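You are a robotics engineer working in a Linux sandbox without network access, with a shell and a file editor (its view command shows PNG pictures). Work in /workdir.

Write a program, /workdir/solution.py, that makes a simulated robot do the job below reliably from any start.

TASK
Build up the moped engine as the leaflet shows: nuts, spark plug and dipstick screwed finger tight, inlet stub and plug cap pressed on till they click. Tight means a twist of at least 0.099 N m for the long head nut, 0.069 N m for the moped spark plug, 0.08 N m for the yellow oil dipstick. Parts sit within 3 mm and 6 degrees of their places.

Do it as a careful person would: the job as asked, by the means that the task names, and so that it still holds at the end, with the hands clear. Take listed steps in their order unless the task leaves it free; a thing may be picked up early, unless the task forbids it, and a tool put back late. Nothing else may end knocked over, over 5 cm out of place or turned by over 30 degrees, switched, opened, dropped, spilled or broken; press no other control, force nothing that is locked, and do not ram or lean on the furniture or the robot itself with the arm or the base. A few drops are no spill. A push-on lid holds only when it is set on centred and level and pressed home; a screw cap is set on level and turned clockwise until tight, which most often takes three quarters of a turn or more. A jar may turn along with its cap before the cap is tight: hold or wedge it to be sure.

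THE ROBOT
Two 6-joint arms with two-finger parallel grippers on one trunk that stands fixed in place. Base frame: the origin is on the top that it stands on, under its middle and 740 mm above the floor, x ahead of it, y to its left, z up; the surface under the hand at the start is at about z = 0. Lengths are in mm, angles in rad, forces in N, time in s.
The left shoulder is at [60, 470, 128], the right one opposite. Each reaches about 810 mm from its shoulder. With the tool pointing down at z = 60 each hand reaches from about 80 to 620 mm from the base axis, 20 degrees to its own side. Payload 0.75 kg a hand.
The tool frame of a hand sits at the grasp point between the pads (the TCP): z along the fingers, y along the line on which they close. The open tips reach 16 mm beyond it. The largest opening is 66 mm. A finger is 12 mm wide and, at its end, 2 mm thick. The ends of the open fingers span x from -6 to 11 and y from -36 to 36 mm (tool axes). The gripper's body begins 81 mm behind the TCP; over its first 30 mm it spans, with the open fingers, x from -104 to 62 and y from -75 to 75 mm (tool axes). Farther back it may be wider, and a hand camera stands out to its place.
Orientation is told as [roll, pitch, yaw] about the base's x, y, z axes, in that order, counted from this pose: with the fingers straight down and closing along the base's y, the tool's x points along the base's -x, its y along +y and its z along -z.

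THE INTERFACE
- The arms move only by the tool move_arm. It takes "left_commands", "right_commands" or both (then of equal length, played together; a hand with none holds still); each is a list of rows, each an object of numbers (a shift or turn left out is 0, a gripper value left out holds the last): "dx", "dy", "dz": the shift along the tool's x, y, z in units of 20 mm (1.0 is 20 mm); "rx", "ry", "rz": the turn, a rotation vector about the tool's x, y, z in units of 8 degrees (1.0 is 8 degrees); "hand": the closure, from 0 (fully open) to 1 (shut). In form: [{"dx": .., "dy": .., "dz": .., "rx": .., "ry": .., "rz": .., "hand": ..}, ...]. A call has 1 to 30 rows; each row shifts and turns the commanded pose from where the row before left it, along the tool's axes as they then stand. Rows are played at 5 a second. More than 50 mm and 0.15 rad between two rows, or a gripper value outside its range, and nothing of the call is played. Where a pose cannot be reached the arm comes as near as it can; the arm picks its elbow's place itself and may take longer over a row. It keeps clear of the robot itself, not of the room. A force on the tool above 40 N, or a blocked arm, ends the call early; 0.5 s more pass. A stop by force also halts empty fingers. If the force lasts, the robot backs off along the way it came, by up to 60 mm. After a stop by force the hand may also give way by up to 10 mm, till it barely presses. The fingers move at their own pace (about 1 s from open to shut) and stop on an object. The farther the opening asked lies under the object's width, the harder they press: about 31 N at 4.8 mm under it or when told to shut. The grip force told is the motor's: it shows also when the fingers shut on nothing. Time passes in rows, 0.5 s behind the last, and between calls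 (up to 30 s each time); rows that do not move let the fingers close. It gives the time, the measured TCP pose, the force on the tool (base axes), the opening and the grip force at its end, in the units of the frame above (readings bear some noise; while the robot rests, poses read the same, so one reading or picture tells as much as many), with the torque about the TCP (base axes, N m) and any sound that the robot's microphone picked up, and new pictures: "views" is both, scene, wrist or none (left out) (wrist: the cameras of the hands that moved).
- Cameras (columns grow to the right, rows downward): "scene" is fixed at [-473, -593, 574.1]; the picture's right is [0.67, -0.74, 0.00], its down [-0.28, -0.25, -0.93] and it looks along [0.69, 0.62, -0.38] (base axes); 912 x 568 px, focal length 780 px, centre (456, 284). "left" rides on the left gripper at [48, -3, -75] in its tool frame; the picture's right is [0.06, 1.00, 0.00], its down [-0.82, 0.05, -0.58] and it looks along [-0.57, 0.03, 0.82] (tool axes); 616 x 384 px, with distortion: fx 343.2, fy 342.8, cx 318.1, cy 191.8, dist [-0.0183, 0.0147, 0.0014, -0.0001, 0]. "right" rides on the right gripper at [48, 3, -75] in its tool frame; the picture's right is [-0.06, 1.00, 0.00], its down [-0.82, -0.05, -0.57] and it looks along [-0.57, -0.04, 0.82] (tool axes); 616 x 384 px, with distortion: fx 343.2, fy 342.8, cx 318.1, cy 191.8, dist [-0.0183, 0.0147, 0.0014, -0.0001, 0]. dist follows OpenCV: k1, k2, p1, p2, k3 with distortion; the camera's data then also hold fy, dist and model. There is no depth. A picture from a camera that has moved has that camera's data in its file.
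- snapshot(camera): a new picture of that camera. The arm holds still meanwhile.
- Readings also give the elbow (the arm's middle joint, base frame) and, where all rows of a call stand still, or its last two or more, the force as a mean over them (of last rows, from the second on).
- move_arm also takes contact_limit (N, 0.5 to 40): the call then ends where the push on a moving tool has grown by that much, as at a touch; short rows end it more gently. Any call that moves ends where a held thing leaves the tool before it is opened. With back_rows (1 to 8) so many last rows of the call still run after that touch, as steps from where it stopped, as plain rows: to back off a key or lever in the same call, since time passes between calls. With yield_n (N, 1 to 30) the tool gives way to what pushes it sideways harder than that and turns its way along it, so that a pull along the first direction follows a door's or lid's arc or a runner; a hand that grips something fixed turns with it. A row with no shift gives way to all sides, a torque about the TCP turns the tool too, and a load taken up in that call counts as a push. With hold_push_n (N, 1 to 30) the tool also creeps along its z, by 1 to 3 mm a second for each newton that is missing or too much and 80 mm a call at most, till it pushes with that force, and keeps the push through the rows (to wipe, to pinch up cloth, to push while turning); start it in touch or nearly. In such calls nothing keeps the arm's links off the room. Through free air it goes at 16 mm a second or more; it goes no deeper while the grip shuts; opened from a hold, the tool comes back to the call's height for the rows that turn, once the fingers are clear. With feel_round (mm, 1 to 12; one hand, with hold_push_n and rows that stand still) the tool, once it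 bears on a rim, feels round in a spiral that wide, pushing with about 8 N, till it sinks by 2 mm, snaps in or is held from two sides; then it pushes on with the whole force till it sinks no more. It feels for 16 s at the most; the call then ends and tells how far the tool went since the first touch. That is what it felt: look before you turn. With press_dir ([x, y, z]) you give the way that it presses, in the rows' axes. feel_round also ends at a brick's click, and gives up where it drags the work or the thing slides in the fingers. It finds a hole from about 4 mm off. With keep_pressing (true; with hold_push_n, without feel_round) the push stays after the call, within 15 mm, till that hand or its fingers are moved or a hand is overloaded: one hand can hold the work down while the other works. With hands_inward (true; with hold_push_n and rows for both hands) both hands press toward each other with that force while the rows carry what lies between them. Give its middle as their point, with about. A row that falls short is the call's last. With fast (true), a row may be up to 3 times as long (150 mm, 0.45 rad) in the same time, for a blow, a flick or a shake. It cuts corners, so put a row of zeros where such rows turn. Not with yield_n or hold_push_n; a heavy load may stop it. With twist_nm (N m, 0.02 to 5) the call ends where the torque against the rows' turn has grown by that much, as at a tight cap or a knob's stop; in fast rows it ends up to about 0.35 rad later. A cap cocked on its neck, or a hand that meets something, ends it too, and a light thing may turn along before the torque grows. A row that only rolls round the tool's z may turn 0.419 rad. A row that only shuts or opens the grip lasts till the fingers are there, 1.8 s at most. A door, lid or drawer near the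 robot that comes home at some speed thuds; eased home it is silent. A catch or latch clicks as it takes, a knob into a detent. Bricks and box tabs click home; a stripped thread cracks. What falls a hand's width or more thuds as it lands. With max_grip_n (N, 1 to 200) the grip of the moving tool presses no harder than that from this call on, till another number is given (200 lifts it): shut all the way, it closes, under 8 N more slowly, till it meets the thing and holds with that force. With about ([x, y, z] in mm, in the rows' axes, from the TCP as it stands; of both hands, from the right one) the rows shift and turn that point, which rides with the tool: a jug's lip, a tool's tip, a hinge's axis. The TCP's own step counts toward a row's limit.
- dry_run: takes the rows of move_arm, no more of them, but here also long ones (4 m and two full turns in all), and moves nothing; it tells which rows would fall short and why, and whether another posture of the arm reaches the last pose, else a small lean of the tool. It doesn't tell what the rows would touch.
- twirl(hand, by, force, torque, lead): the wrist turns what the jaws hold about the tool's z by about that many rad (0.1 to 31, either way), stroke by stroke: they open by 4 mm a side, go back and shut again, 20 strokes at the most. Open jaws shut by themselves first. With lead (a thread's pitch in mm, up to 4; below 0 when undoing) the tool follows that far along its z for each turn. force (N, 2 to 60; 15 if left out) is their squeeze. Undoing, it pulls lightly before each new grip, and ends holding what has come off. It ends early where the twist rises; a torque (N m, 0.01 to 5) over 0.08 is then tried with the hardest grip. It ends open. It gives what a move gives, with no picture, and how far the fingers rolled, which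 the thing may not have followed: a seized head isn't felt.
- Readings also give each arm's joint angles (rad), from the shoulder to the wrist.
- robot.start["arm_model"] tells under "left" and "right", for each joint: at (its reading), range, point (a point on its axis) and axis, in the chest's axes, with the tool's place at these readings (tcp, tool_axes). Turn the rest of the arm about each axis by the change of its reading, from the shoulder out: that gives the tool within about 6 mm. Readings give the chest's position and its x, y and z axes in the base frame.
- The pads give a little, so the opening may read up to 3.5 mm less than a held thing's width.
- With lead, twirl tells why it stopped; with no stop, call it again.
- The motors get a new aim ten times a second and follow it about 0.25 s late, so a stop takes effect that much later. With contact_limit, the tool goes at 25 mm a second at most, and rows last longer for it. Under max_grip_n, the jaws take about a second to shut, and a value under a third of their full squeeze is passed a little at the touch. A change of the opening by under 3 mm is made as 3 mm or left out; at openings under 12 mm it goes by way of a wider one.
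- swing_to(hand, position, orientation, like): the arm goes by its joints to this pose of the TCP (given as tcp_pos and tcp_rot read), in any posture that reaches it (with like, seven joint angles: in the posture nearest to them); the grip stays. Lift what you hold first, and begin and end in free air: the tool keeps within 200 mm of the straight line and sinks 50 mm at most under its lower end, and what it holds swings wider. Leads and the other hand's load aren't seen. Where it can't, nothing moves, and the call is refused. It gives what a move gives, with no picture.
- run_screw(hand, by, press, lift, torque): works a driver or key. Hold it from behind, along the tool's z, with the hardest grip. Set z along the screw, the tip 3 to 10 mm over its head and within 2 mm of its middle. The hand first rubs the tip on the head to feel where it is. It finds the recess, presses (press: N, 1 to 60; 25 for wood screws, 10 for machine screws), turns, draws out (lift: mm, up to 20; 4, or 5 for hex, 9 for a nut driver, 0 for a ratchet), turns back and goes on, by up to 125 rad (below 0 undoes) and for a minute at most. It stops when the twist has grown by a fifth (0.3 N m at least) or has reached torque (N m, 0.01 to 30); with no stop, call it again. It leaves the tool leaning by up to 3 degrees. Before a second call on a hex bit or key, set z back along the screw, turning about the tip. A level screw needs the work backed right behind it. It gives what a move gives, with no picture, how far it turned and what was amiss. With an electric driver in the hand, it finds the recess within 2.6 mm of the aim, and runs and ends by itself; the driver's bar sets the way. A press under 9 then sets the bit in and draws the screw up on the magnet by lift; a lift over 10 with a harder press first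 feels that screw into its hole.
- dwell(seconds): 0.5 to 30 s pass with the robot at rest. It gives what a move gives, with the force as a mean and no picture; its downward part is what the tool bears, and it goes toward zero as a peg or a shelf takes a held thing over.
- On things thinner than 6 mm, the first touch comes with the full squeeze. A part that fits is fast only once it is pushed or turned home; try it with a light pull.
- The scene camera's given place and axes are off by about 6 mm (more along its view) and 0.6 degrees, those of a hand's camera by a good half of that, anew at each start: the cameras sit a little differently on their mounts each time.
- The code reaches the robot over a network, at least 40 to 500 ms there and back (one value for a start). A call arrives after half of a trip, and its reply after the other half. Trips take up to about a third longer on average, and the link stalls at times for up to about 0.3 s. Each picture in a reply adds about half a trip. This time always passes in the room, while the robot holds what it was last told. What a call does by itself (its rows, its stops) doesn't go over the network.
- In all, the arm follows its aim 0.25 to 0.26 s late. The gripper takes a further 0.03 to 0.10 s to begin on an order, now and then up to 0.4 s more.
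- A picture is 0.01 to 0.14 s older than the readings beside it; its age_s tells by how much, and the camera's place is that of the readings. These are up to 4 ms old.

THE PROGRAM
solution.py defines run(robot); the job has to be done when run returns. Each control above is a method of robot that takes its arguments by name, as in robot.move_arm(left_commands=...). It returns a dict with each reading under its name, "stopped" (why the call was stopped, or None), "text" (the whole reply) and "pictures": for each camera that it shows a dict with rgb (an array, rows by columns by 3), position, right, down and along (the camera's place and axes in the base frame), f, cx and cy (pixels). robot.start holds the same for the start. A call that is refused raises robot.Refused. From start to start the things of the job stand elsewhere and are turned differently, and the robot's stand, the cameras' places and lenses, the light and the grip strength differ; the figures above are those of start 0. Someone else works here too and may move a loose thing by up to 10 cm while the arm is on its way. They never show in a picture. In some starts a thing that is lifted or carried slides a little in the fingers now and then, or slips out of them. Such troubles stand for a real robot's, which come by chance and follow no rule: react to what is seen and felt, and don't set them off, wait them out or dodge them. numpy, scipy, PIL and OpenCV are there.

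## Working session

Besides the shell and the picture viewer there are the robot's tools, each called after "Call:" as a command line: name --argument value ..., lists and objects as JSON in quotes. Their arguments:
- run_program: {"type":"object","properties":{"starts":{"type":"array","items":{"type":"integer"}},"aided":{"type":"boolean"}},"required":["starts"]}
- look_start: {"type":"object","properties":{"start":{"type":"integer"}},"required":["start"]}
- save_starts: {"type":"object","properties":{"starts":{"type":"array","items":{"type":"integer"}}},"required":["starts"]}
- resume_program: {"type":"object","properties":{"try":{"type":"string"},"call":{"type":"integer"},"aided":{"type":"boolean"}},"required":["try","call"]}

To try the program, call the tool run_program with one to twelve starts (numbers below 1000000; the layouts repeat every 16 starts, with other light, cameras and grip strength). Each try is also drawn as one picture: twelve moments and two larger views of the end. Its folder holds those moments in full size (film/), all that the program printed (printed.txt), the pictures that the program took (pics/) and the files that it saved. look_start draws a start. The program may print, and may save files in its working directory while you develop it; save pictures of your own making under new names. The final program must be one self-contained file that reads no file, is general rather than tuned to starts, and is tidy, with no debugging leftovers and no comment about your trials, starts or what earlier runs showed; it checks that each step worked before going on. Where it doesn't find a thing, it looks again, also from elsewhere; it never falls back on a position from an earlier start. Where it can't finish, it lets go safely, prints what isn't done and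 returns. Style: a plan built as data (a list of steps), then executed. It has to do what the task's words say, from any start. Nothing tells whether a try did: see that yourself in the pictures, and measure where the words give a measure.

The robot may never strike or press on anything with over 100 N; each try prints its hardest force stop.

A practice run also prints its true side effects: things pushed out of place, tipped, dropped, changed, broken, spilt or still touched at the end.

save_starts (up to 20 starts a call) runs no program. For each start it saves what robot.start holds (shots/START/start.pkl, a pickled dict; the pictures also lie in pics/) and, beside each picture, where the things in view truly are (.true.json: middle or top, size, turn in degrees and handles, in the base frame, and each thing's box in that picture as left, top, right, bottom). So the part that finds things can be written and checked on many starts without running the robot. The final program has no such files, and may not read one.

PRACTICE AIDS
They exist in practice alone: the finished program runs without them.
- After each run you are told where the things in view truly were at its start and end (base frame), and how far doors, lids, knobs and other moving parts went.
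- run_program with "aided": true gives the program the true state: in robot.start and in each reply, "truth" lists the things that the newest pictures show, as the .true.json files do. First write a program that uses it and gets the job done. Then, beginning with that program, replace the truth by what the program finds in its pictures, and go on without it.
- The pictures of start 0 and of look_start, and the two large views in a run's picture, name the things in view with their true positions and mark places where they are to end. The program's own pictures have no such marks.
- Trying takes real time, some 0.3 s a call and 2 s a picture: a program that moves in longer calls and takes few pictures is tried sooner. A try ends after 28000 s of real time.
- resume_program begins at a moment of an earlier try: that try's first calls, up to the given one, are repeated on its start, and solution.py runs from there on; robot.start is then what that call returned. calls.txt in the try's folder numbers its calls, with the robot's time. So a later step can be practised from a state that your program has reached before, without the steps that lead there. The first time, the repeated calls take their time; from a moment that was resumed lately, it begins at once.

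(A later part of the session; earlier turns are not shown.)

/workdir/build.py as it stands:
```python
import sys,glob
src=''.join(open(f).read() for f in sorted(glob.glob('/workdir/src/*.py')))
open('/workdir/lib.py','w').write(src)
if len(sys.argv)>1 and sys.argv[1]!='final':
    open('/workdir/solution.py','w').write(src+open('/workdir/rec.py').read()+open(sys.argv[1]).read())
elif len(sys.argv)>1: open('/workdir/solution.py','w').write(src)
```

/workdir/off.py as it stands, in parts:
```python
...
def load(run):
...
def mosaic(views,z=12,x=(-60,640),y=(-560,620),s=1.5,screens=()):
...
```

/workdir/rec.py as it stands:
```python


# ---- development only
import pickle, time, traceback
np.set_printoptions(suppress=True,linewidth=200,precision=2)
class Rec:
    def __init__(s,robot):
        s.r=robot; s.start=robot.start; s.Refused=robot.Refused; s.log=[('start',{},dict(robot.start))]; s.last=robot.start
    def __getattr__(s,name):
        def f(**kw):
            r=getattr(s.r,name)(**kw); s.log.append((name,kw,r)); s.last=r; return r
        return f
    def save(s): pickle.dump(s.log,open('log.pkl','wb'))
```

```bash
cd /workdir; cat src/50_parts.py; cat exp/e3.py; cat off.py; cat /tmp/mem.txt | tail -5
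```

```text
# -------------------------------------------------- the engine and its parts
# A part's frame has its origin at the middle of its underside and z up, as the part is mounted.
# The engine's frame lies on the table under the cylinder; its y points away from the gearbox.

STUDS = [(28.0, -28.0), (-28.0, -28.0), (28.0, 28.0), (-28.0, 28.0)]
STUD_TOP, POCKET, FILLER = 210.0, -83.0, -144.0


def sideways(points, axis, at):
    """Points of an upright solid, laid along axis x (0) or y (1) and moved to at."""
    return points[:, [[2, 0, 1], [1, 2, 0]][axis]] + at


def stud_holes(r, z):
    return [circle(r, z, x, y, 16) for x, y in STUDS]


class Kind:
    """A kind of thing: its shape, and in how many turns about its z it looks the same (0: in any)."""

    def __init__(self, name, shape, turns=1):
        self.name, self.shape, self.turns = name, shape, turns
        self.height = shape.corners[:, 2].max()


ENGINE = Kind("engine", Shape(
    [*(rod(3.2, 100, STUD_TOP, x, y, 16) for x, y in STUDS), rod(23.5, 100, 143.6), block(47, 47, 64, 100, corner=12),
     block(40, 62.3, 62, 90, y=-105.6, corner=12), rod(13.7, 90, 101, y=FILLER), block(75, 122.5, 0, 5, y=-51)],
    [oblong(15.2, 10.4, 90, y=POCKET), circle(8.5, 101, y=FILLER)],
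    [block(44, 108, 5, 62, y=-61), sideways(rod(42, -63, 0), 0, (0, 0, 52)), sideways(rod(29, -53, 0), 0, (0, -112, 42)),
     sideways(rod(7, -69, 0), 0, (0, -112, 42))], spacing=2))
BOARD = Kind("parts board", Shape([block(110, 105, 0, 12)], spacing=3))
REED = Kind("reed block", Shape(
    [np.r_[oblong(13.5, 2, 0), oblong(13.5, 9.5, 16.5), oblong(13.5, 9.5, 28)], block(20.4, 17.5, 28, 30.5), rod(12.9, 30.5, 44.7)],
    [circle(10.3, 44.7)]), 2)
STUB = Kind("inlet stub", Shape([rod(17.6, 0, 31.7), rod(18, 3.3, 10), rod(18, 21.7, 28.5)], [circle(13.7, 31.7), circle(13.7, 0)[::-1]]), 0)
DIPSTICK = Kind("dipstick", Shape([rod(2.8, 0.2, 20, n=16), rod(7.1, 20, 28), rod(13.7, 28, 32), block(11.7, 5.7, 32, 47.5, corner=2.5)]), 2)
GASKET_SHAPE = Shape([rod(30.5, 0.3, 2, n=48), *(rod(8.6, 0.3, 2, x, y, 20) for x, y in STUDS)], [circle(24, 2, n=48), *stud_holes(4.1, 2)])
BASE_GASKET, HEAD_GASKET = Kind("green base gasket", GASKET_SHAPE, 4), Kind("copper head gasket", GASKET_SHAPE, 4)
BARREL = Kind("barrel", Shape(
    [block(46, 46, 0, 70, corner=12), sideways(rod(13, 46, 60), 1, (0, 0, 28)), sideways(rod(16, 60, 66), 1, (0, 0, 28))],
    [circle(33.2, 70), circle(23.6, 70), *stud_holes(4.1, 70), sideways(circle(11, 66), 1, (0, 0, 28))], spacing=1.5))
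HEAD = Kind("cylinder head", Shape(
    [block(46, 46, 0, 11.6, corner=12), *(rod(8.7, 11.6, 22, x, y, 20) for x, y in STUDS), rod(12.4, 11.6, 15),
     *(fin for s in (1, -1) for fin in (block(37.5, 1.1, 11.6, 33, y=44 * s), block(44.5, 1.1, 11.6, 35.5, y=14.3 * s),
                                        block(13.6, 1.1, 11.6, 35.5, x=30.9 * s)))],
    [circle(7.4, 15), *stud_holes(4.2, 22)], spacing=1.5), 2)
WASHER = Kind("washer", Shape([rod(8.4, 0, 3)], [circle(3.85, 3, n=16)], spacing=0.7), 0)
NUT = Kind("head nut", Shape([rod(7.5, 0.2, 26.8, n=6)], [circle(3.5, 26.8, n=16), circle(3.5, 0.2, n=16)[::-1]], spacing=0.7), 6)
PLUG = Kind("spark plug", Shape([rod(6.8, 0, 12), rod(9, 12, 19), rod(11.9, 19, 27, n=6), rod(5.8, 27, 57, n=20), rod(2.9, 57, 66, n=16)]), 6)
CAP = Kind("plug cap", Shape([np.r_[rod(9.5, 0, 39), circle(8, 41)], rod(5.8, 41, 51.7)]), 0)
SURVEY={'left':[(250,480,260,0,20),(330,350,280,-40,-15),(380,300,270,-70,15),(250,300,270,0,20),(140,320,250,-50,15),(130,200,260,0,25),(140,130,250,-65,20),(250,130,280,0,20),(350,150,275,-35,8),(250,100,290,20,-20),(300,200,280,50,-5),(350,250,275,-80,0)],
 'right':[(250,-330,250,0,20),(420,-300,230,0,20),(330,-250,260,50,-15),(380,-180,255,60,10),(350,-140,260,25,10),(250,-120,270,0,20),(140,-130,250,65,20),(130,-170,260,0,25),(140,-320,250,50,15),(250,-100,290,10,-20),(300,-200,260,90,0),(330,-200,260,-50,-5)]}
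def run(robot):
    R=Rec(robot)
    try: main(R)
    finally: R.save()
def main(robot):
    arms={}
    for h in SIDE: arms[h]=Arm(robot,h,arms)
    views=[]
    for a in arms.values(): a.anchor(a.home)
    for h,a in arms.items():
        for x,y,z,yaw,pit in SURVEY[h]:
            T=tool_at((x,y,z),yaw*DEG,pit*DEG)
            a.go(T,look=True); views.append(a.view); print(h,robot.last['clock'],gap(a.tool,T)*[1,1,1,1e3,1e3,1e3],(a.lag.value.T*1e3).round(1).tolist())
        a.go(a.home)
    print(calibrate(arms,views))
    pickle.dump({h:(a.offsets,a.mount,a.told_mount,a.base) for h,a in arms.items()},open('cal.pkl','wb'))
"""offline: rebuild Views from a run's log"""
import pickle, numpy as np, cv2
from lib import *
import lib
np.set_printoptions(suppress=True,linewidth=200,precision=2)
class Fake:
    def __init__(s,start): s.start=start
def load(run):
    log=pickle.load(open(f'/workdir/runs/{run}/log.pkl','rb')); cal=pickle.load(open(f'/workdir/runs/{run}/cal.pkl','rb'))
    r=Fake(log[0][2]); arms={}
    for h in SIDE:
        a=arms[h]=Arm(r,h,arms); a.offsets,a.mount,a.told_mount=cal[h][:3]; a.base=cal[h][3] if len(cal[h])>3 else np.eye(4)
    V={}
    for i,(n,kw,rep) in enumerate(log[1:],1):
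        for h,p in rep.get('pictures',{}).items():
            if h in arms:
                a=arms[h]; a.read(rep); a.q=joints_near(h,camera_pose(p)@inv(a.told_mount),a.q); V[i]=View(a,p)
    return V,log
def tri(obs):
    """obs: (view,u,v) in rot180 raw picture coords"""
    A=np.zeros((3,3));b=np.zeros(3)
    for v,x,y in obs:
        d=v.rays([615-x,383-y]); M=np.eye(3)-np.outer(d,d); A+=M; b+=M@v.eye
    P=np.linalg.solve(A,b)
    return P,max(norm(v.project(P)-[615-x,383-y]) for v,x,y in obs)
def draw(items,views,out='/tmp/m.png',cols=3,size=600,pad=1.25,screens=(),both=False,rot=True,half=None):
    """items: list of (shape,T); crop round first"""
    tiles=[]
    for v in views:
        uv=v.project(apply(items[0][1],items[0][0].corners)); lo,hi=np.clip(uv.min(0),0,v.size),np.clip(uv.max(0),0,v.size)
        c=(lo+hi)/2; h=half or max((hi-lo).max()/2*pad,20); s=size/2/h
        M=np.array([[s,0,size/2-s*c[0]],[0,s,size/2-s*c[1]]])
        im=cv2.warpAffine(v.rgb,M,(size,size),flags=cv2.INTER_CUBIC); im=(255*(im/255.)**0.7).astype(np.uint8)
        if both: tiles.append(im[::-1,::-1].copy() if rot else im.copy())
        for k,(sh,T) in enumerate(items):
            e=Edges(sh,T,v,screens)
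            for p in e.uv@M[:,:2].T+M[:,2]:
                cv2.circle(im,(int(p[0]*16),int(p[1]*16)),8,[(255,0,255),(0,255,255),(255,255,0)][k%3],-1,cv2.LINE_AA,4)
        tiles.append(im[::-1,::-1].copy() if rot else im)
    while len(tiles)%cols: tiles.append(tiles[0]*0)
    cv2.imwrite(out,np.vstack([np.hstack(tiles[i:i+cols]) for i in range(0,len(tiles),cols)])[:,:,::-1])
def merit(shape,T,views):
    a=b=0
    for v in views:
        e=Edges(shape,T,v)
        if len(e.uv)==0: continue
        g=e.profile(np.zeros(1))[:,0]; a+=(e.pixels*np.log1p(g/1.5)).sum(); b+=e.pixels.sum()
    return a/b
def tune(make,P,sets,spread,rounds=2,span=1.5,fixed=()):
    """sets: list of [T,views]"""
    for r in range(rounds):
        for s in sets: s[0],q,n=fit(make(**P),s[0],s[1],spread,reach=4 if r==0 else 1.5)
        for k in P:
            if k in fixed: continue
            vals=P[k]+np.linspace(-1,1,11)*span/(r+1)
            sc=[]
            for x in vals:
                try: sh=make(**{**P,k:x}); sc.append(sum(merit(sh,*s) for s in sets))
                except Exception: sc.append(-1)
            P[k]=round(float(vals[np.argmax(sc)]),2)
    for s in sets:
        s[0],q,n=fit(make(**P),s[0],s[1],spread,reach=1.5); print('pose',s[0][:3,3],'yaw',round(yaw_of(s[0])/DEG,1),'z',s[0][:3,2],'q',round(q,2),int(n))
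    print(P); return P
import inspect
def defaults(make): return {k:p.default for k,p in inspect.signature(make).parameters.items()}
def slide(shape,T,views,span=14,step=1.0):
    g=np.arange(-span,span+.1,step); G=np.stack(np.meshgrid(g,g),-1).reshape(-1,2); G=np.c_[G,np.zeros(len(G))]
    sc=0
    for v in views:
        e=Edges(shape,T,v); k=max(1,len(e.uv)//200)
        c=v.contrast(v.project(e.points[::k]+G[:,None]),e.across[::k]); sc=sc+(c/(c+2.5)*e.pixels[::k]).sum(1)
    return pose(G[np.argmax(sc)])@T
def mosaic(views,z=12,x=(-60,640),y=(-560,620),s=1.5,screens=()):
    xs=np.arange(x[1],x[0],-1/s); ys=np.arange(y[1],y[0],-1/s)
    P=np.stack(np.broadcast_arrays(xs[:,None],ys[None,:],z),-1).astype(float)
    best=np.full(P.shape[:2],1e9); im=np.zeros(P.shape,np.uint8); cnt=np.zeros(P.shape[:2])
    for v in views:
        uv=v.project(P).astype(np.float32); ok=(cv2.remap(v.free,uv,None,cv2.INTER_NEAREST)>0)&(v.depth(P)>20)
        d=norm(P-v.eye,axis=-1); cnt+=ok&(d<500); m=ok&(d*d/(v.eye[2]-z)<best); best[m]=(d*d/(v.eye[2]-z))[m]; im[m]=cv2.remap(v.rgb,uv,None,cv2.INTER_LINEAR)[m]
    im=(255*(im/255.)**0.75).astype(np.uint8)
    for g in range(0,x[1],100): 
        r=int((x[1]-g)*s); im[r:r+1,::3]=255; cv2.putText(im,str(g),(2,r-2),0,.45,(255,255,0))
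    for g in range(-500,y[1],100):
        c=int((y[1]-g)*s)
        if 0<=c<im.shape[1]: im[::3,c]=255; cv2.putText(im,str(g),(c+2,12),0,.45,(255,255,0))
    return im,cnt
Mem:            3984         413        3289          13         504        3571
Mem:            3984         351        3330          13         525        3632
Mem:            3984         349        3332          13         525        3635
Mem:            3984         349        3332          13         525        3635
Mem:            3984         349        3332          13         525        3635
```

```bash
cd /workdir; sort -k3 -n /tmp/mem.txt | tail -3; sed -i 's/; print(h,robot.last.*$//' exp/e3.py; grep -n "a.go(T" exp/e3.py; python3 build.py exp/e3.py; ls -la runs/011_start0; cat runs/011_start0/printed.txt | cut -c1-220; du -sh runs; df -h /workdir | tail -1
```

```text
Mem:            3984        1184        2647          13         372        2800
Mem:            3984        1289        2583          13         332        2695
Mem:            3984        1449        2425          13         330        2535
15:            a.go(T,look=True); views.append(a.view)
total 21256
drwxr-xr-x  4 agent agent     4096 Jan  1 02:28 .
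drwxr-xr-x 20 agent agent     4096 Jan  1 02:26 ..
-rw-r--r--  1 agent agent     1259 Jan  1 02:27 cal.pkl
-rw-r--r--  1 agent agent      560 Jan  1  1970 calls.txt
drwxr-xr-x  2 agent agent     4096 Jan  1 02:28 film
-rw-r--r--  1 agent agent  1578870 Jan  1  1970 film.png
-rw-r--r--  1 agent agent 20115637 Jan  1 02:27 log.pkl
drwxr-xr-x  2 agent agent     4096 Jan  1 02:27 pics
-rw-r--r--  1 agent agent     2896 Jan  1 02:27 printed.txt
-rw-r--r--  1 agent agent    34635 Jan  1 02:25 solution.py
left 6.2 [ 0.25 -0.19 -0.66 -3.35 -0.28 -1.38] [[0.9, -8.6, -9.7, -1.7, -1.7, 1.8], [7.8, 10.1, 8.3, 4.4, 3.4, 3.3]]
left 9.9 [-0.55  0.47  1.86 -1.25 -9.99  2.12] [[0.0, -15.6, -8.3, 0.4, -4.5, -0.3], [8.2, 9.4, 8.5, 3.5, 4.5, 3.0]]
left 13.0 [ 0.74  0.49 -1.19  2.21  3.32  0.01] [[1.8, -12.6, -8.2, 0.8, -4.3, 1.4], [8.0, 9.7, 8.5, 3.7, 4.5, 3.2]]
left 17.4 [ 1.44 -0.61 -1.48  0.95  6.49  4.16] [[4.8, -7.1, -9.4, -1.5, -4.6, 0.9], [7.7, 7.5, 8.2, 4.3, 4.5, 3.5]]
left 21.0 [-2.24  0.87 -0.02 10.76  5.67 -6.53] [[-2.9, -5.8, -8.5, -1.5, 2.2, -1.0], [8.5, 7.4, 8.2, 4.3, 1.9, 2.8]]
left 24.3 [ 1.08  0.89  1.45 -2.4  -1.73  6.23] [[1.6, -8.5, -9.4, -1.6, 3.6, -2.4], [8.0, 6.3, 8.6, 4.4, 1.7, 3.3]]
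left 28.5 [ 0.71  0.46 -0.47 -5.97  1.99 -0.21] [[4.6, -12.7, -3.1, -3.1, -1.6, 0.6], [7.7, 5.8, 7.9, 3.9, 1.0, 4.3]]
left 32.9 [-1.64  0.66  0.85 -2.29 -0.31 -3.79] [[3.4, -18.2, 2.3, -3.6, -2.5, 2.2], [7.0, 5.3, 7.4, 4.0, 1.3, 3.8]]
left 35.8 [ 0.16 -2.15  1.38 -4.85 -0.66 -3.21] [[1.7, -11.9, -12.5, -5.7, 1.3, 2.3], [6.8, 5.9, 8.9, 3.2, 2.8, 3.8]]
left 40.0 [ 0.1   1.3   2.05 -5.95 -7.43  0.3 ] [[0.9, -17.8, -7.9, -1.4, -2.8, 0.6], [7.1, 9.0, 11.2, 3.7, 3.9, 4.3]]
left 42.9 [ 0.73  0.85 -0.13  3.62  2.99  0.61] [[2.9, -15.6, -10.3, -1.3, 1.1, 2.8], [8.1, 8.7, 11.0, 3.7, 3.5, 4.0]]
left 50.9 [-1.8   1.84 -3.07  7.8   8.11 -2.48] [[3.2, -17.6, -10.3, -0.2, 1.2, 4.9], [8.1, 7.9, 11.0, 3.6, 3.5, 4.8]]
right 58.1 [ 2.38 -0.29  0.55  2.72 -1.52 -4.17] [[-4.7, -5.7, -15.9, 0.6, -0.1, -1.8], [5.8, 10.9, 9.4, 5.2, 4.0, 1.7]]
right 61.1 [-4.01  0.23  1.09  2.31 -3.69  3.61] [[-2.3, -21.3, 1.9, 0.8, -8.0, -2.5], [4.5, 9.3, 7.5, 5.1, 3.1, 2.2]]
right 65.0 [ 1.17  2.43  0.45 -1.69  4.86  0.48] [[0.1, -12.8, -8.3, 1.5, -3.3, 0.0], [5.1, 6.8, 4.6, 5.0, 1.0, 1.9]]
right 67.9 [-0.24  0.56  2.14 -0.08 -5.81 -0.06] [[2.5, -13.0, -13.0, -1.7, -1.1, 1.5], [5.4, 6.7, 7.0, 5.4, 2.2, 1.7]]
right 70.9 [-0.41 -1.11 -0.61 -7.04  1.47 -5.21] [[2.7, -13.8, -9.4, -3.7, 1.1, 4.5], [5.4, 6.6, 6.6, 4.4, 2.5, 3.2]]
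right 73.6 [ 0.93 -2.83  4.03  8.33  3.69 -0.69] [[-4.9, -19.1, -10.3, 2.3, 5.3, 0.6], [4.6, 9.0, 6.2, 5.2, 1.0, 2.6]]
right 78.0 [-0.46  2.04 -1.45  0.98 -0.55  5.01] [[-2.0, -13.9, -13.4, 1.5, 2.7, -0.9], [4.9, 8.5, 5.9, 5.4, 1.0, 3.1]]
right 82.2 [ 0.1  -1.3  -2.21 -7.95  1.08 -4.12] [[-2.7, -14.3, -6.1, -0.1, 1.7, 1.1], [5.3, 8.6, 6.6, 4.9, 1.3, 3.7]]
right 85.5 [ 0.05  2.02 -1.54 -5.18  7.2   4.57] [[-0.5, -4.6, -7.2, 2.1, 0.8, -0.3], [5.0, 7.6, 6.5, 4.2, 1.0, 4.2]]
right 89.1 [ 1.14  0.03  3.49 11.59 -6.98 -1.84] [[-1.4, -8.1, -9.3, -0.4, -2.7, 0.7], [4.7, 5.9, 7.5, 4.4, 2.1, 4.5]]
right 94.2 [ 0.79 -1.75  3.61  9.76 -6.16  4.59] [[-5.7, -14.9, -10.0, 0.9, -3.6, -6.6], [6.1, 8.3, 7.2, 4.9, 1.8, 6.8]]
right 102.5 [-2.05  0.89 -0.86 -1.04  5.11  0.37] [[-2.2, -14.9, -7.9, 3.2, -2.1, -3.9], [5.7, 8.3, 6.6, 4.2, 2.0, 7.7]]
{'left': np.int64(2668), 'right': np.int64(1558)}
833M	runs
/dev/vda        252G  2.3G   79G   3% /
```

Call:
run_program --starts '[8,9,10,11,12,13,14,15]'

```text
start 8: the program ran to its end; ended at 98 s after 30 calls; force stops 0; side effects: none; picture: runs/012_start8/film.png
truly, at the start (base frame, mm): green base gasket middle [232.0, 424.0, 25.0], turned -71.0 degrees; cylinder barrel middle [209.0, 246.0, 35.0], turned 122.0 degrees; copper head gasket middle [336.0, 459.0, 25.0], turned -71.0 degrees; cylinder head middle [367.0, 277.0, 18.0], turned -96.0 degrees; thick head washer middle [225.0, -152.0, 22.0], turned -90.0 degrees; thick head washer middle [225.0, -192.0, 22.0], turned -90.0 degrees; thick head washer middle [225.0, -232.0, 22.0], turned -90.0 degrees; thick head washer middle [225.0, -272.0, 22.0], turned -90.0 degrees; reed valve block middle [387.0, 41.0, 23.0], turned -62.0 degrees; long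 head nut middle [405.0, -15.0, 7.0], turned -118.0 degrees; long head nut middle [263.0, -234.0, 19.0], turned -100.0 degrees; long head nut middle [44.0, -222.0, 7.0], turned 144.0 degrees; long head nut middle [456.0, -385.0, 7.0], turned 36.0 degrees; black inlet stub middle [170.0, -207.0, 16.0], turned 175.0 degrees; yellow oil dipstick middle [393.0, -65.0, 14.0], turned -172.0 degrees; moped spark plug middle [381.0, -240.0, 64.0], turned -90.0 degrees
truly, at the end (base frame, mm): green base gasket middle [232.0, 424.0, 25.0], turned -71.0 degrees; cylinder barrel middle [209.0, 246.0, 35.0], turned 122.0 degrees; copper head gasket middle [336.0, 459.0, 25.0], turned -71.0 degrees; cylinder head middle [367.0, 277.0, 18.0], turned -96.0 degrees; thick head washer middle [225.0, -152.0, 22.0], turned -90.0 degrees; thick head washer middle [225.0, -192.0, 22.0], turned -90.0 degrees; thick head washer middle [225.0, -232.0, 22.0], turned -90.0 degrees; thick head washer middle [225.0, -272.0, 22.0], turned -90.0 degrees; reed valve block middle [387.0, 41.0, 23.0], turned -62.0 degrees; long head nut middle [405.0, -15.0, 7.0], turned -118.0 degrees; long head nut middle [263.0, -234.0, 19.0], turned -100.0 degrees; long head nut middle [44.0, -222.0, 7.0], turned 144.0 degrees; long head nut middle [456.0, -385.0, 7.0], turned 36.0 degrees; black inlet stub middle [170.0, -207.0, 16.0], turned 175.0 degrees; yellow oil dipstick middle [393.0, -65.0, 14.0], turned -172.0 degrees; moped spark plug middle [381.0, -240.0, 64.0], turned -90.0 degrees
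{'left': np.int64(2273), 'right': np.int64(1841)}

start 9: the program ran to its end; ended at 96 s after 30 calls; force stops 0; side effects: none; picture: runs/012_start9/film.png
truly, at the start (base frame, mm): green base gasket middle [304.0, 525.0, 25.0], turned -97.0 degrees; cylinder barrel middle [70.0, 163.0, 35.0], turned -14.0 degrees; copper head gasket middle [414.0, 512.0, 25.0], turned -97.0 degrees; cylinder head middle [324.0, 382.0, 18.0], turned -100.0 degrees; thick head washer middle [225.0, -52.0, 22.0], turned -90.0 degrees; thick head washer middle [225.0, -92.0, 22.0], turned -90.0 degrees; thick head washer middle [225.0, -132.0, 22.0], turned -90.0 degrees; thick head washer middle [225.0, -172.0, 22.0], turned -90.0 degrees; reed valve block middle [190.0, 92.0, 19.0], turned 172.0 degrees; long head nut middle [329.0, -42.0, 19.0], turned 51.0 degrees; long head nut middle [101.0, -134.0, 7.0], turned 19.0 degrees; long head nut middle [343.0, 7.0, 7.0], turned -86.0 degrees; long head nut middle [382.0, -16.0, 12.0], turned 96.0 degrees; black inlet stub middle [167.0, -62.0, 16.0], turned 127.0 degrees; yellow oil dipstick middle [464.0, -193.0, 14.0], turned 39.0 degrees; moped spark plug middle [381.0, -140.0, 64.0], turned -90.0 degrees
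truly, at the end (base frame, mm): green base gasket middle [304.0, 525.0, 25.0], turned -97.0 degrees; cylinder barrel middle [70.0, 163.0, 35.0], turned -14.0 degrees; copper head gasket middle [414.0, 512.0, 25.0], turned -97.0 degrees; cylinder head middle [324.0, 382.0, 18.0], turned -100.0 degrees; thick head washer middle [225.0, -52.0, 22.0], turned -90.0 degrees; thick head washer middle [225.0, -92.0, 22.0], turned -90.0 degrees; thick head washer middle [225.0, -132.0, 22.0], turned -90.0 degrees; thick head washer middle [225.0, -172.0, 22.0], turned -90.0 degrees; reed valve block middle [190.0, 92.0, 19.0], turned 172.0 degrees; long head nut middle [329.0, -42.0, 19.0], turned 51.0 degrees; long head nut middle [101.0, -134.0, 7.0], turned 19.0 degrees; long head nut middle [343.0, 7.0, 7.0], turned -86.0 degrees; long head nut middle [382.0, -16.0, 12.0], turned 96.0 degrees; black inlet stub middle [167.0, -62.0, 16.0], turned 127.0 degrees; yellow oil dipstick middle [464.0, -193.0, 14.0], turned 39.0 degrees; moped spark plug middle [381.0, -140.0, 64.0], turned -90.0 degrees
{'left': np.int64(2488), 'right': np.int64(602)}

start 10: the program ran to its end; ended at 108 s after 30 calls; force stops 0; side effects: none; picture: runs/012_start10/film.png
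truly, at the start (base frame, mm): green base gasket middle [323.0, 455.0, 25.0], turned -99.0 degrees; cylinder barrel middle [125.0, 165.0, 35.0], turned 146.0 degrees; copper head gasket middle [432.0, 438.0, 25.0], turned -99.0 degrees; cylinder head middle [279.0, 267.0, 18.0], turned -110.0 degrees; thick head washer middle [225.0, -152.0, 22.0], turned -90.0 degrees; thick head washer middle [225.0, -192.0, 22.0], turned -90.0 degrees; thick head washer middle [225.0, -232.0, 22.0], turned -90.0 degrees; thick head washer middle [225.0, -272.0, 22.0], turned -90.0 degrees; reed valve block middle [455.0, -338.0, 23.0], turned -53.0 degrees; long head nut middle [147.0, -6.0, 7.0], turned 144.0 degrees; long head nut middle [303.0, -122.0, 14.0], turned 93.0 degrees; long head nut middle [399.0, -98.0, 7.0], turned 46.0 degrees; long head nut middle [48.0, -68.0, 7.0], turned 2.0 degrees; black inlet stub middle [163.0, -85.0, 16.0], turned -145.0 degrees; yellow oil dipstick middle [326.0, -293.0, 26.0], turned 46.0 degrees; moped spark plug middle [381.0, -240.0, 64.0], turned -90.0 degrees
truly, at the end (base frame, mm): green base gasket middle [323.0, 455.0, 25.0], turned -99.0 degrees; cylinder barrel middle [125.0, 165.0, 35.0], turned 146.0 degrees; copper head gasket middle [432.0, 438.0, 25.0], turned -99.0 degrees; cylinder head middle [279.0, 267.0, 18.0], turned -110.0 degrees; thick head washer middle [225.0, -152.0, 22.0], turned -90.0 degrees; thick head washer middle [225.0, -192.0, 22.0], turned -90.0 degrees; thick head washer middle [225.0, -232.0, 22.0], turned -90.0 degrees; thick head washer middle [225.0, -272.0, 22.0], turned -90.0 degrees; reed valve block middle [455.0, -338.0, 23.0], turned -53.0 degrees; long head nut middle [147.0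, -6.0, 7.0], turned 144.0 degrees; long head nut middle [303.0, -122.0, 14.0], turned 93.0 degrees; long head nut middle [399.0, -98.0, 7.0], turned 46.0 degrees; long head nut middle [48.0, -68.0, 7.0], turned 2.0 degrees; black inlet stub middle [163.0, -85.0, 16.0], turned -145.0 degrees; yellow oil dipstick middle [326.0, -293.0, 26.0], turned 46.0 degrees; moped spark plug middle [381.0, -240.0, 64.0], turned -90.0 degrees
{'left': np.int64(2191), 'right': np.int64(1951)}

start 11: the program ran to its end; ended at 102 s after 30 calls; force stops 0; side effects: none; picture: runs/012_start11/film.png
truly, at the start (base frame, mm): green base gasket middle [293.0, 399.0, 25.0], turned -83.0 degrees; cylinder barrel middle [149.0, 62.0, 35.0], turned -174.0 degrees; copper head gasket middle [402.0, 412.0, 25.0], turned -83.0 degrees; cylinder head middle [356.0, 255.0, 18.0], turned 82.0 degrees; thick head washer middle [230.0, -148.0, 22.0], turned -88.0 degrees; thick head washer middle [231.0, -188.0, 22.0], turned -88.0 degrees; thick head washer middle [232.0, -228.0, 22.0], turned -88.0 degrees; thick head washer middle [233.0, -268.0, 22.0], turned -88.0 degrees; reed valve block middle [382.0, -75.0, 23.0], turned -173.0 degrees; long head nut middle [120.0, -124.0, 7.0], turned -134.0 degrees; long head nut middle [173.0, -37.0, 7.0], turned -1.0 degrees; long head nut middle [522.0, -351.0, 7.0], turned -65.0 degrees; long head nut middle [248.0, -375.0, 7.0], turned 134.0 degrees; black inlet stub middle [323.0, -235.0, 28.0], turned -139.0 degrees; yellow oil dipstick middle [476.0, -300.0, 14.0], turned -2.0 degrees; moped spark plug middle [388.0, -231.0, 64.0], turned -88.0 degrees
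truly, at the end (base frame, mm): green base gasket middle [293.0, 399.0, 25.0], turned -83.0 degrees; cylinder barrel middle [149.0, 62.0, 35.0], turned -174.0 degrees; copper head gasket middle [402.0, 412.0, 25.0], turned -83.0 degrees; cylinder head middle [356.0, 255.0, 18.0], turned 82.0 degrees; thick head washer middle [230.0, -148.0, 22.0], turned -88.0 degrees; thick head washer middle [231.0, -188.0, 22.0], turned -88.0 degrees; thick head washer middle [232.0, -228.0, 22.0], turned -88.0 degrees; thick head washer middle [233.0, -268.0, 22.0], turned -88.0 degrees; reed valve block middle [382.0, -75.0, 23.0], turned -173.0 degrees; long head nut middle [120.0, -124.0, 7.0], turned -134.0 degrees; long head nut middle [173.0, -37.0, 7.0], turned -1.0 degrees; long head nut middle [522.0, -351.0, 7.0], turned -65.0 degrees; long head nut middle [248.0, -375.0, 7.0], turned 134.0 degrees; black inlet stub middle [323.0, -235.0, 28.0], turned -139.0 degrees; yellow oil dipstick middle [476.0, -300.0, 14.0], turned -2.0 degrees; moped spark plug middle [388.0, -231.0, 64.0], turned -88.0 degrees
{'left': np.int64(1917), 'right': np.int64(1496)}

start 12: the program ran to its end; ended at 96 s after 30 calls; force stops 0; side effects: none; picture: runs/012_start12/film.png
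truly, at the start (base frame, mm): green base gasket middle [222.0, 535.0, 25.0], turned -75.0 degrees; cylinder barrel middle [129.0, 268.0, 35.0], turned -124.0 degrees; copper head gasket middle [328.0, 562.0, 25.0], turned -75.0 degrees; cylinder head middle [305.0, 384.0, 18.0], turned -73.0 degrees; thick head washer middle [219.0, -45.0, 22.0], turned -90.0 degrees; thick head washer middle [219.0, -85.0, 22.0], turned -90.0 degrees; thick head washer middle [219.0, -125.0, 22.0], turned -90.0 degrees; thick head washer middle [219.0, -165.0, 22.0], turned -90.0 degrees; reed valve block middle [366.0, 3.0, 14.0], turned 84.0 degrees; long head nut middle [378.0, 259.0, 12.0], turned 0.0 degrees; long head nut middle [440.0, -173.0, 7.0], turned 106.0 degrees; long head nut middle [326.0, -127.0, 19.0], turned 149.0 degrees; long head nut middle [397.0, 206.0, 7.0], turned -58.0 degrees; black inlet stub middle [308.0, 11.0, 20.0], turned 100.0 degrees; yellow oil dipstick middle [134.0, -97.0, 14.0], turned -137.0 degrees; moped spark plug middle [375.0, -132.0, 64.0], turned -90.0 degrees
truly, at the end (base frame, mm): green base gasket middle [222.0, 535.0, 25.0], turned -75.0 degrees; cylinder barrel middle [129.0, 268.0, 35.0], turned -124.0 degrees; copper head gasket middle [328.0, 562.0, 25.0], turned -75.0 degrees; cylinder head middle [305.0, 384.0, 18.0], turned -73.0 degrees; thick head washer middle [219.0, -45.0, 22.0], turned -90.0 degrees; thick head washer middle [219.0, -85.0, 22.0], turned -90.0 degrees; thick head washer middle [219.0, -125.0, 22.0], turned -90.0 degrees; thick head washer middle [219.0, -165.0, 22.0], turned -90.0 degrees; reed valve block middle [366.0, 3.0, 14.0], turned 84.0 degrees; long head nut middle [378.0, 259.0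, 12.0], turned 0.0 degrees; long head nut middle [440.0, -173.0, 7.0], turned 106.0 degrees; long head nut middle [326.0, -127.0, 19.0], turned 149.0 degrees; long head nut middle [397.0, 206.0, 7.0], turned -58.0 degrees; black inlet stub middle [308.0, 11.0, 20.0], turned 100.0 degrees; yellow oil dipstick middle [134.0, -97.0, 14.0], turned -137.0 degrees; moped spark plug middle [375.0, -132.0, 64.0], turned -90.0 degrees
{'left': np.int64(2288), 'right': np.int64(1118)}

start 13: the program ran to its end; ended at 98 s after 30 calls; force stops 0; side effects: none; picture: runs/012_start13/film.png
truly, at the start (base frame, mm): green base gasket middle [220.0, 435.0, 25.0], turned -90.0 degrees; cylinder barrel middle [110.0, 302.0, 35.0], turned -118.0 degrees; copper head gasket middle [330.0, 436.0, 25.0], turned -90.0 degrees; cylinder head middle [258.0, 276.0, 18.0], turned 20.0 degrees; thick head washer middle [225.0, -152.0, 22.0], turned -90.0 degrees; thick head washer middle [225.0, -192.0, 22.0], turned -90.0 degrees; thick head washer middle [225.0, -232.0, 22.0], turned -90.0 degrees; thick head washer middle [225.0, -272.0, 22.0], turned -90.0 degrees; reed valve block middle [135.0, -54.0, 23.0], turned -178.0 degrees; long head nut middle [112.0, 133.0, 7.0], turned -11.0 degrees; long head nut middle [191.0, -105.0, 7.0], turned 4.0 degrees; long head nut middle [306.0, -164.0, 19.0], turned 19.0 degrees; long head nut middle [59.0, -97.0, 7.0], turned 129.0 degrees; black inlet stub middle [315.0, -102.0, 16.0], turned 131.0 degrees; yellow oil dipstick middle [212.0, -329.0, 26.0], turned 133.0 degrees; moped spark plug middle [381.0, -240.0, 64.0], turned -90.0 degrees
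truly, at the end (base frame, mm): green base gasket middle [220.0, 435.0, 25.0], turned -90.0 degrees; cylinder barrel middle [110.0, 302.0, 35.0], turned -118.0 degrees; copper head gasket middle [330.0, 436.0, 25.0], turned -90.0 degrees; cylinder head middle [258.0, 276.0, 18.0], turned 20.0 degrees; thick head washer middle [225.0, -152.0, 22.0], turned -90.0 degrees; thick head washer middle [225.0, -192.0, 22.0], turned -90.0 degrees; thick head washer middle [225.0, -232.0, 22.0], turned -90.0 degrees; thick head washer middle [225.0, -272.0, 22.0], turned -90.0 degrees; reed valve block middle [135.0, -54.0, 23.0], turned -178.0 degrees; long head nut middle [112.0, 133.0, 7.0], turned -11.0 degrees; long head nut middle [191.0, -105.0, 7.0], turned 4.0 degrees; long head nut middle [306.0, -164.0, 19.0], turned 19.0 degrees; long head nut middle [59.0, -97.0, 7.0], turned 129.0 degrees; black inlet stub middle [315.0, -102.0, 16.0], turned 131.0 degrees; yellow oil dipstick middle [212.0, -329.0, 26.0], turned 133.0 degrees; moped spark plug middle [381.0, -240.0, 64.0], turned -90.0 degrees
{'left': np.int64(2718), 'right': np.int64(1380)}

start 14: the program ran to its end; ended at 103 s after 30 calls; force stops 0; side effects: none; picture: runs/012_start14/film.png
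truly, at the start (base frame, mm): green base gasket middle [257.0, 549.0, 25.0], turned -95.0 degrees; cylinder barrel middle [96.0, 252.0, 35.0], turned -79.0 degrees; copper head gasket middle [367.0, 540.0, 25.0], turned -95.0 degrees; cylinder head middle [261.0, 375.0, 18.0], turned -2.0 degrees; thick head washer middle [196.0, -26.0, 22.0], turned -88.0 degrees; thick head washer middle [198.0, -65.0, 22.0], turned -88.0 degrees; thick head washer middle [199.0, -105.0, 22.0], turned -88.0 degrees; thick head washer middle [201.0, -145.0, 22.0], turned -88.0 degrees; reed valve block middle [299.0, -241.0, 23.0], turned 93.0 degrees; long head nut middle [232.0, -127.0, 19.0], turned 92.0 degrees; long head nut middle [143.0, 88.0, 7.0], turned -26.0 degrees; long head nut middle [355.0, 130.0, 15.0], turned 54.0 degrees; long head nut middle [110.0, -280.0, 7.0], turned -41.0 degrees; black inlet stub middle [292.0, -67.0, 28.0], turned -52.0 degrees; yellow oil dipstick middle [360.0, 26.0, 22.0], turned -12.0 degrees; moped spark plug middle [356.0, -108.0, 64.0], turned -88.0 degrees
truly, at the end (base frame, mm): green base gasket middle [257.0, 549.0, 25.0], turned -95.0 degrees; cylinder barrel middle [96.0, 252.0, 35.0], turned -79.0 degrees; copper head gasket middle [367.0, 540.0, 25.0], turned -95.0 degrees; cylinder head middle [261.0, 375.0, 18.0], turned -2.0 degrees; thick head washer middle [196.0, -26.0, 22.0], turned -88.0 degrees; thick head washer middle [198.0, -65.0, 22.0], turned -88.0 degrees; thick head washer middle [199.0, -105.0, 22.0], turned -88.0 degrees; thick head washer middle [201.0, -145.0, 22.0], turned -88.0 degrees; reed valve block middle [299.0, -241.0, 23.0], turned 93.0 degrees; long head nut middle [232.0, -127.0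, 19.0], turned 92.0 degrees; long head nut middle [143.0, 88.0, 7.0], turned -26.0 degrees; long head nut middle [355.0, 130.0, 15.0], turned 54.0 degrees; black inlet stub middle [292.0, -67.0, 28.0], turned -52.0 degrees; yellow oil dipstick middle [360.0, 26.0, 22.0], turned -12.0 degrees; moped spark plug middle [356.0, -108.0, 64.0], turned -88.0 degrees; red plug cap middle [411.0, -63.0, 9.0], turned -47.0 degrees
{'left': np.int64(2646), 'right': np.int64(944)}

start 15: the program ran to its end; ended at 109 s after 30 calls; force stops 0; side effects: none; picture: runs/012_start15/film.png
truly, at the start (base frame, mm): green base gasket middle [294.0, 490.0, 25.0], turned -104.0 degrees; cylinder barrel middle [212.0, 313.0, 35.0], turned 114.0 degrees; copper head gasket middle [401.0, 463.0, 25.0], turned -104.0 degrees; cylinder head middle [363.0, 325.0, 18.0], turned -93.0 degrees; thick head washer middle [225.0, -102.0, 22.0], turned -90.0 degrees; thick head washer middle [225.0, -142.0, 22.0], turned -90.0 degrees; thick head washer middle [225.0, -182.0, 22.0], turned -90.0 degrees; reed valve block middle [448.0, -265.0, 23.0], turned 170.0 degrees; long head nut middle [122.0, -29.0, 7.0], turned 168.0 degrees; long head nut middle [156.0, -91.0, 7.0], turned 47.0 degrees; long head nut middle [160.0, 70.0, 7.0], turned -144.0 degrees; long head nut middle [158.0, -372.0, 7.0], turned -102.0 degrees; black inlet stub middle [274.0, -249.0, 28.0], turned -73.0 degrees; yellow oil dipstick middle [358.0, -26.0, 22.0], turned -93.0 degrees; moped spark plug middle [381.0, -190.0, 64.0], turned -90.0 degrees; red plug cap middle [168.0, -266.0, 10.0], turned 170.0 degrees
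truly, at the end (base frame, mm): green base gasket middle [294.0, 490.0, 25.0], turned -104.0 degrees; cylinder barrel middle [212.0, 313.0, 35.0], turned 114.0 degrees; copper head gasket middle [401.0, 463.0, 25.0], turned -104.0 degrees; cylinder head middle [363.0, 325.0, 18.0], turned -93.0 degrees; thick head washer middle [225.0, -102.0, 22.0], turned -90.0 degrees; thick head washer middle [225.0, -142.0, 22.0], turned -90.0 degrees; thick head washer middle [225.0, -182.0, 22.0], turned -90.0 degrees; thick head washer middle [225.0, -222.0, 22.0], turned -90.0 degrees; reed valve block middle [448.0, -265.0, 23.0], turned 170.0 degrees; long head nut middle [122.0, -29.0, 7.0], turned 168.0 degrees; long head nut middle [156.0, -91.0, 7.0], turned 47.0 degrees; long head nut middle [160.0, 70.0, 7.0], turned -144.0 degrees; long head nut middle [158.0, -372.0, 7.0], turned -102.0 degrees; black inlet stub middle [274.0, -249.0, 28.0], turned -73.0 degrees; yellow oil dipstick middle [358.0, -26.0, 22.0], turned -93.0 degrees; moped spark plug middle [381.0, -190.0, 64.0], turned -90.0 degrees
{'left': np.int64(1825), 'right': np.int64(1425)}
```

```bash
cd /workdir
cat > /tmp/a.py <<'E'
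from off import *
V,log=load('012_start12')
im,cnt=mosaic(list(V.values()),s=1.2)
cv2.imwrite('/tmp/m.png',im[:,:,::-1])
print(log[3][2]['text'][:1500])
E
PYTHONPATH=/workdir python3 /tmp/a.py
```

```text
Traceback (most recent call last):
  File "/tmp/a.py", line 1, in <module>
    from off import *
  File "/workdir/off.py", line 2, in <module>
    import pickle, numpy as np, cv2
ModuleNotFoundError: No module named 'cv2'
```

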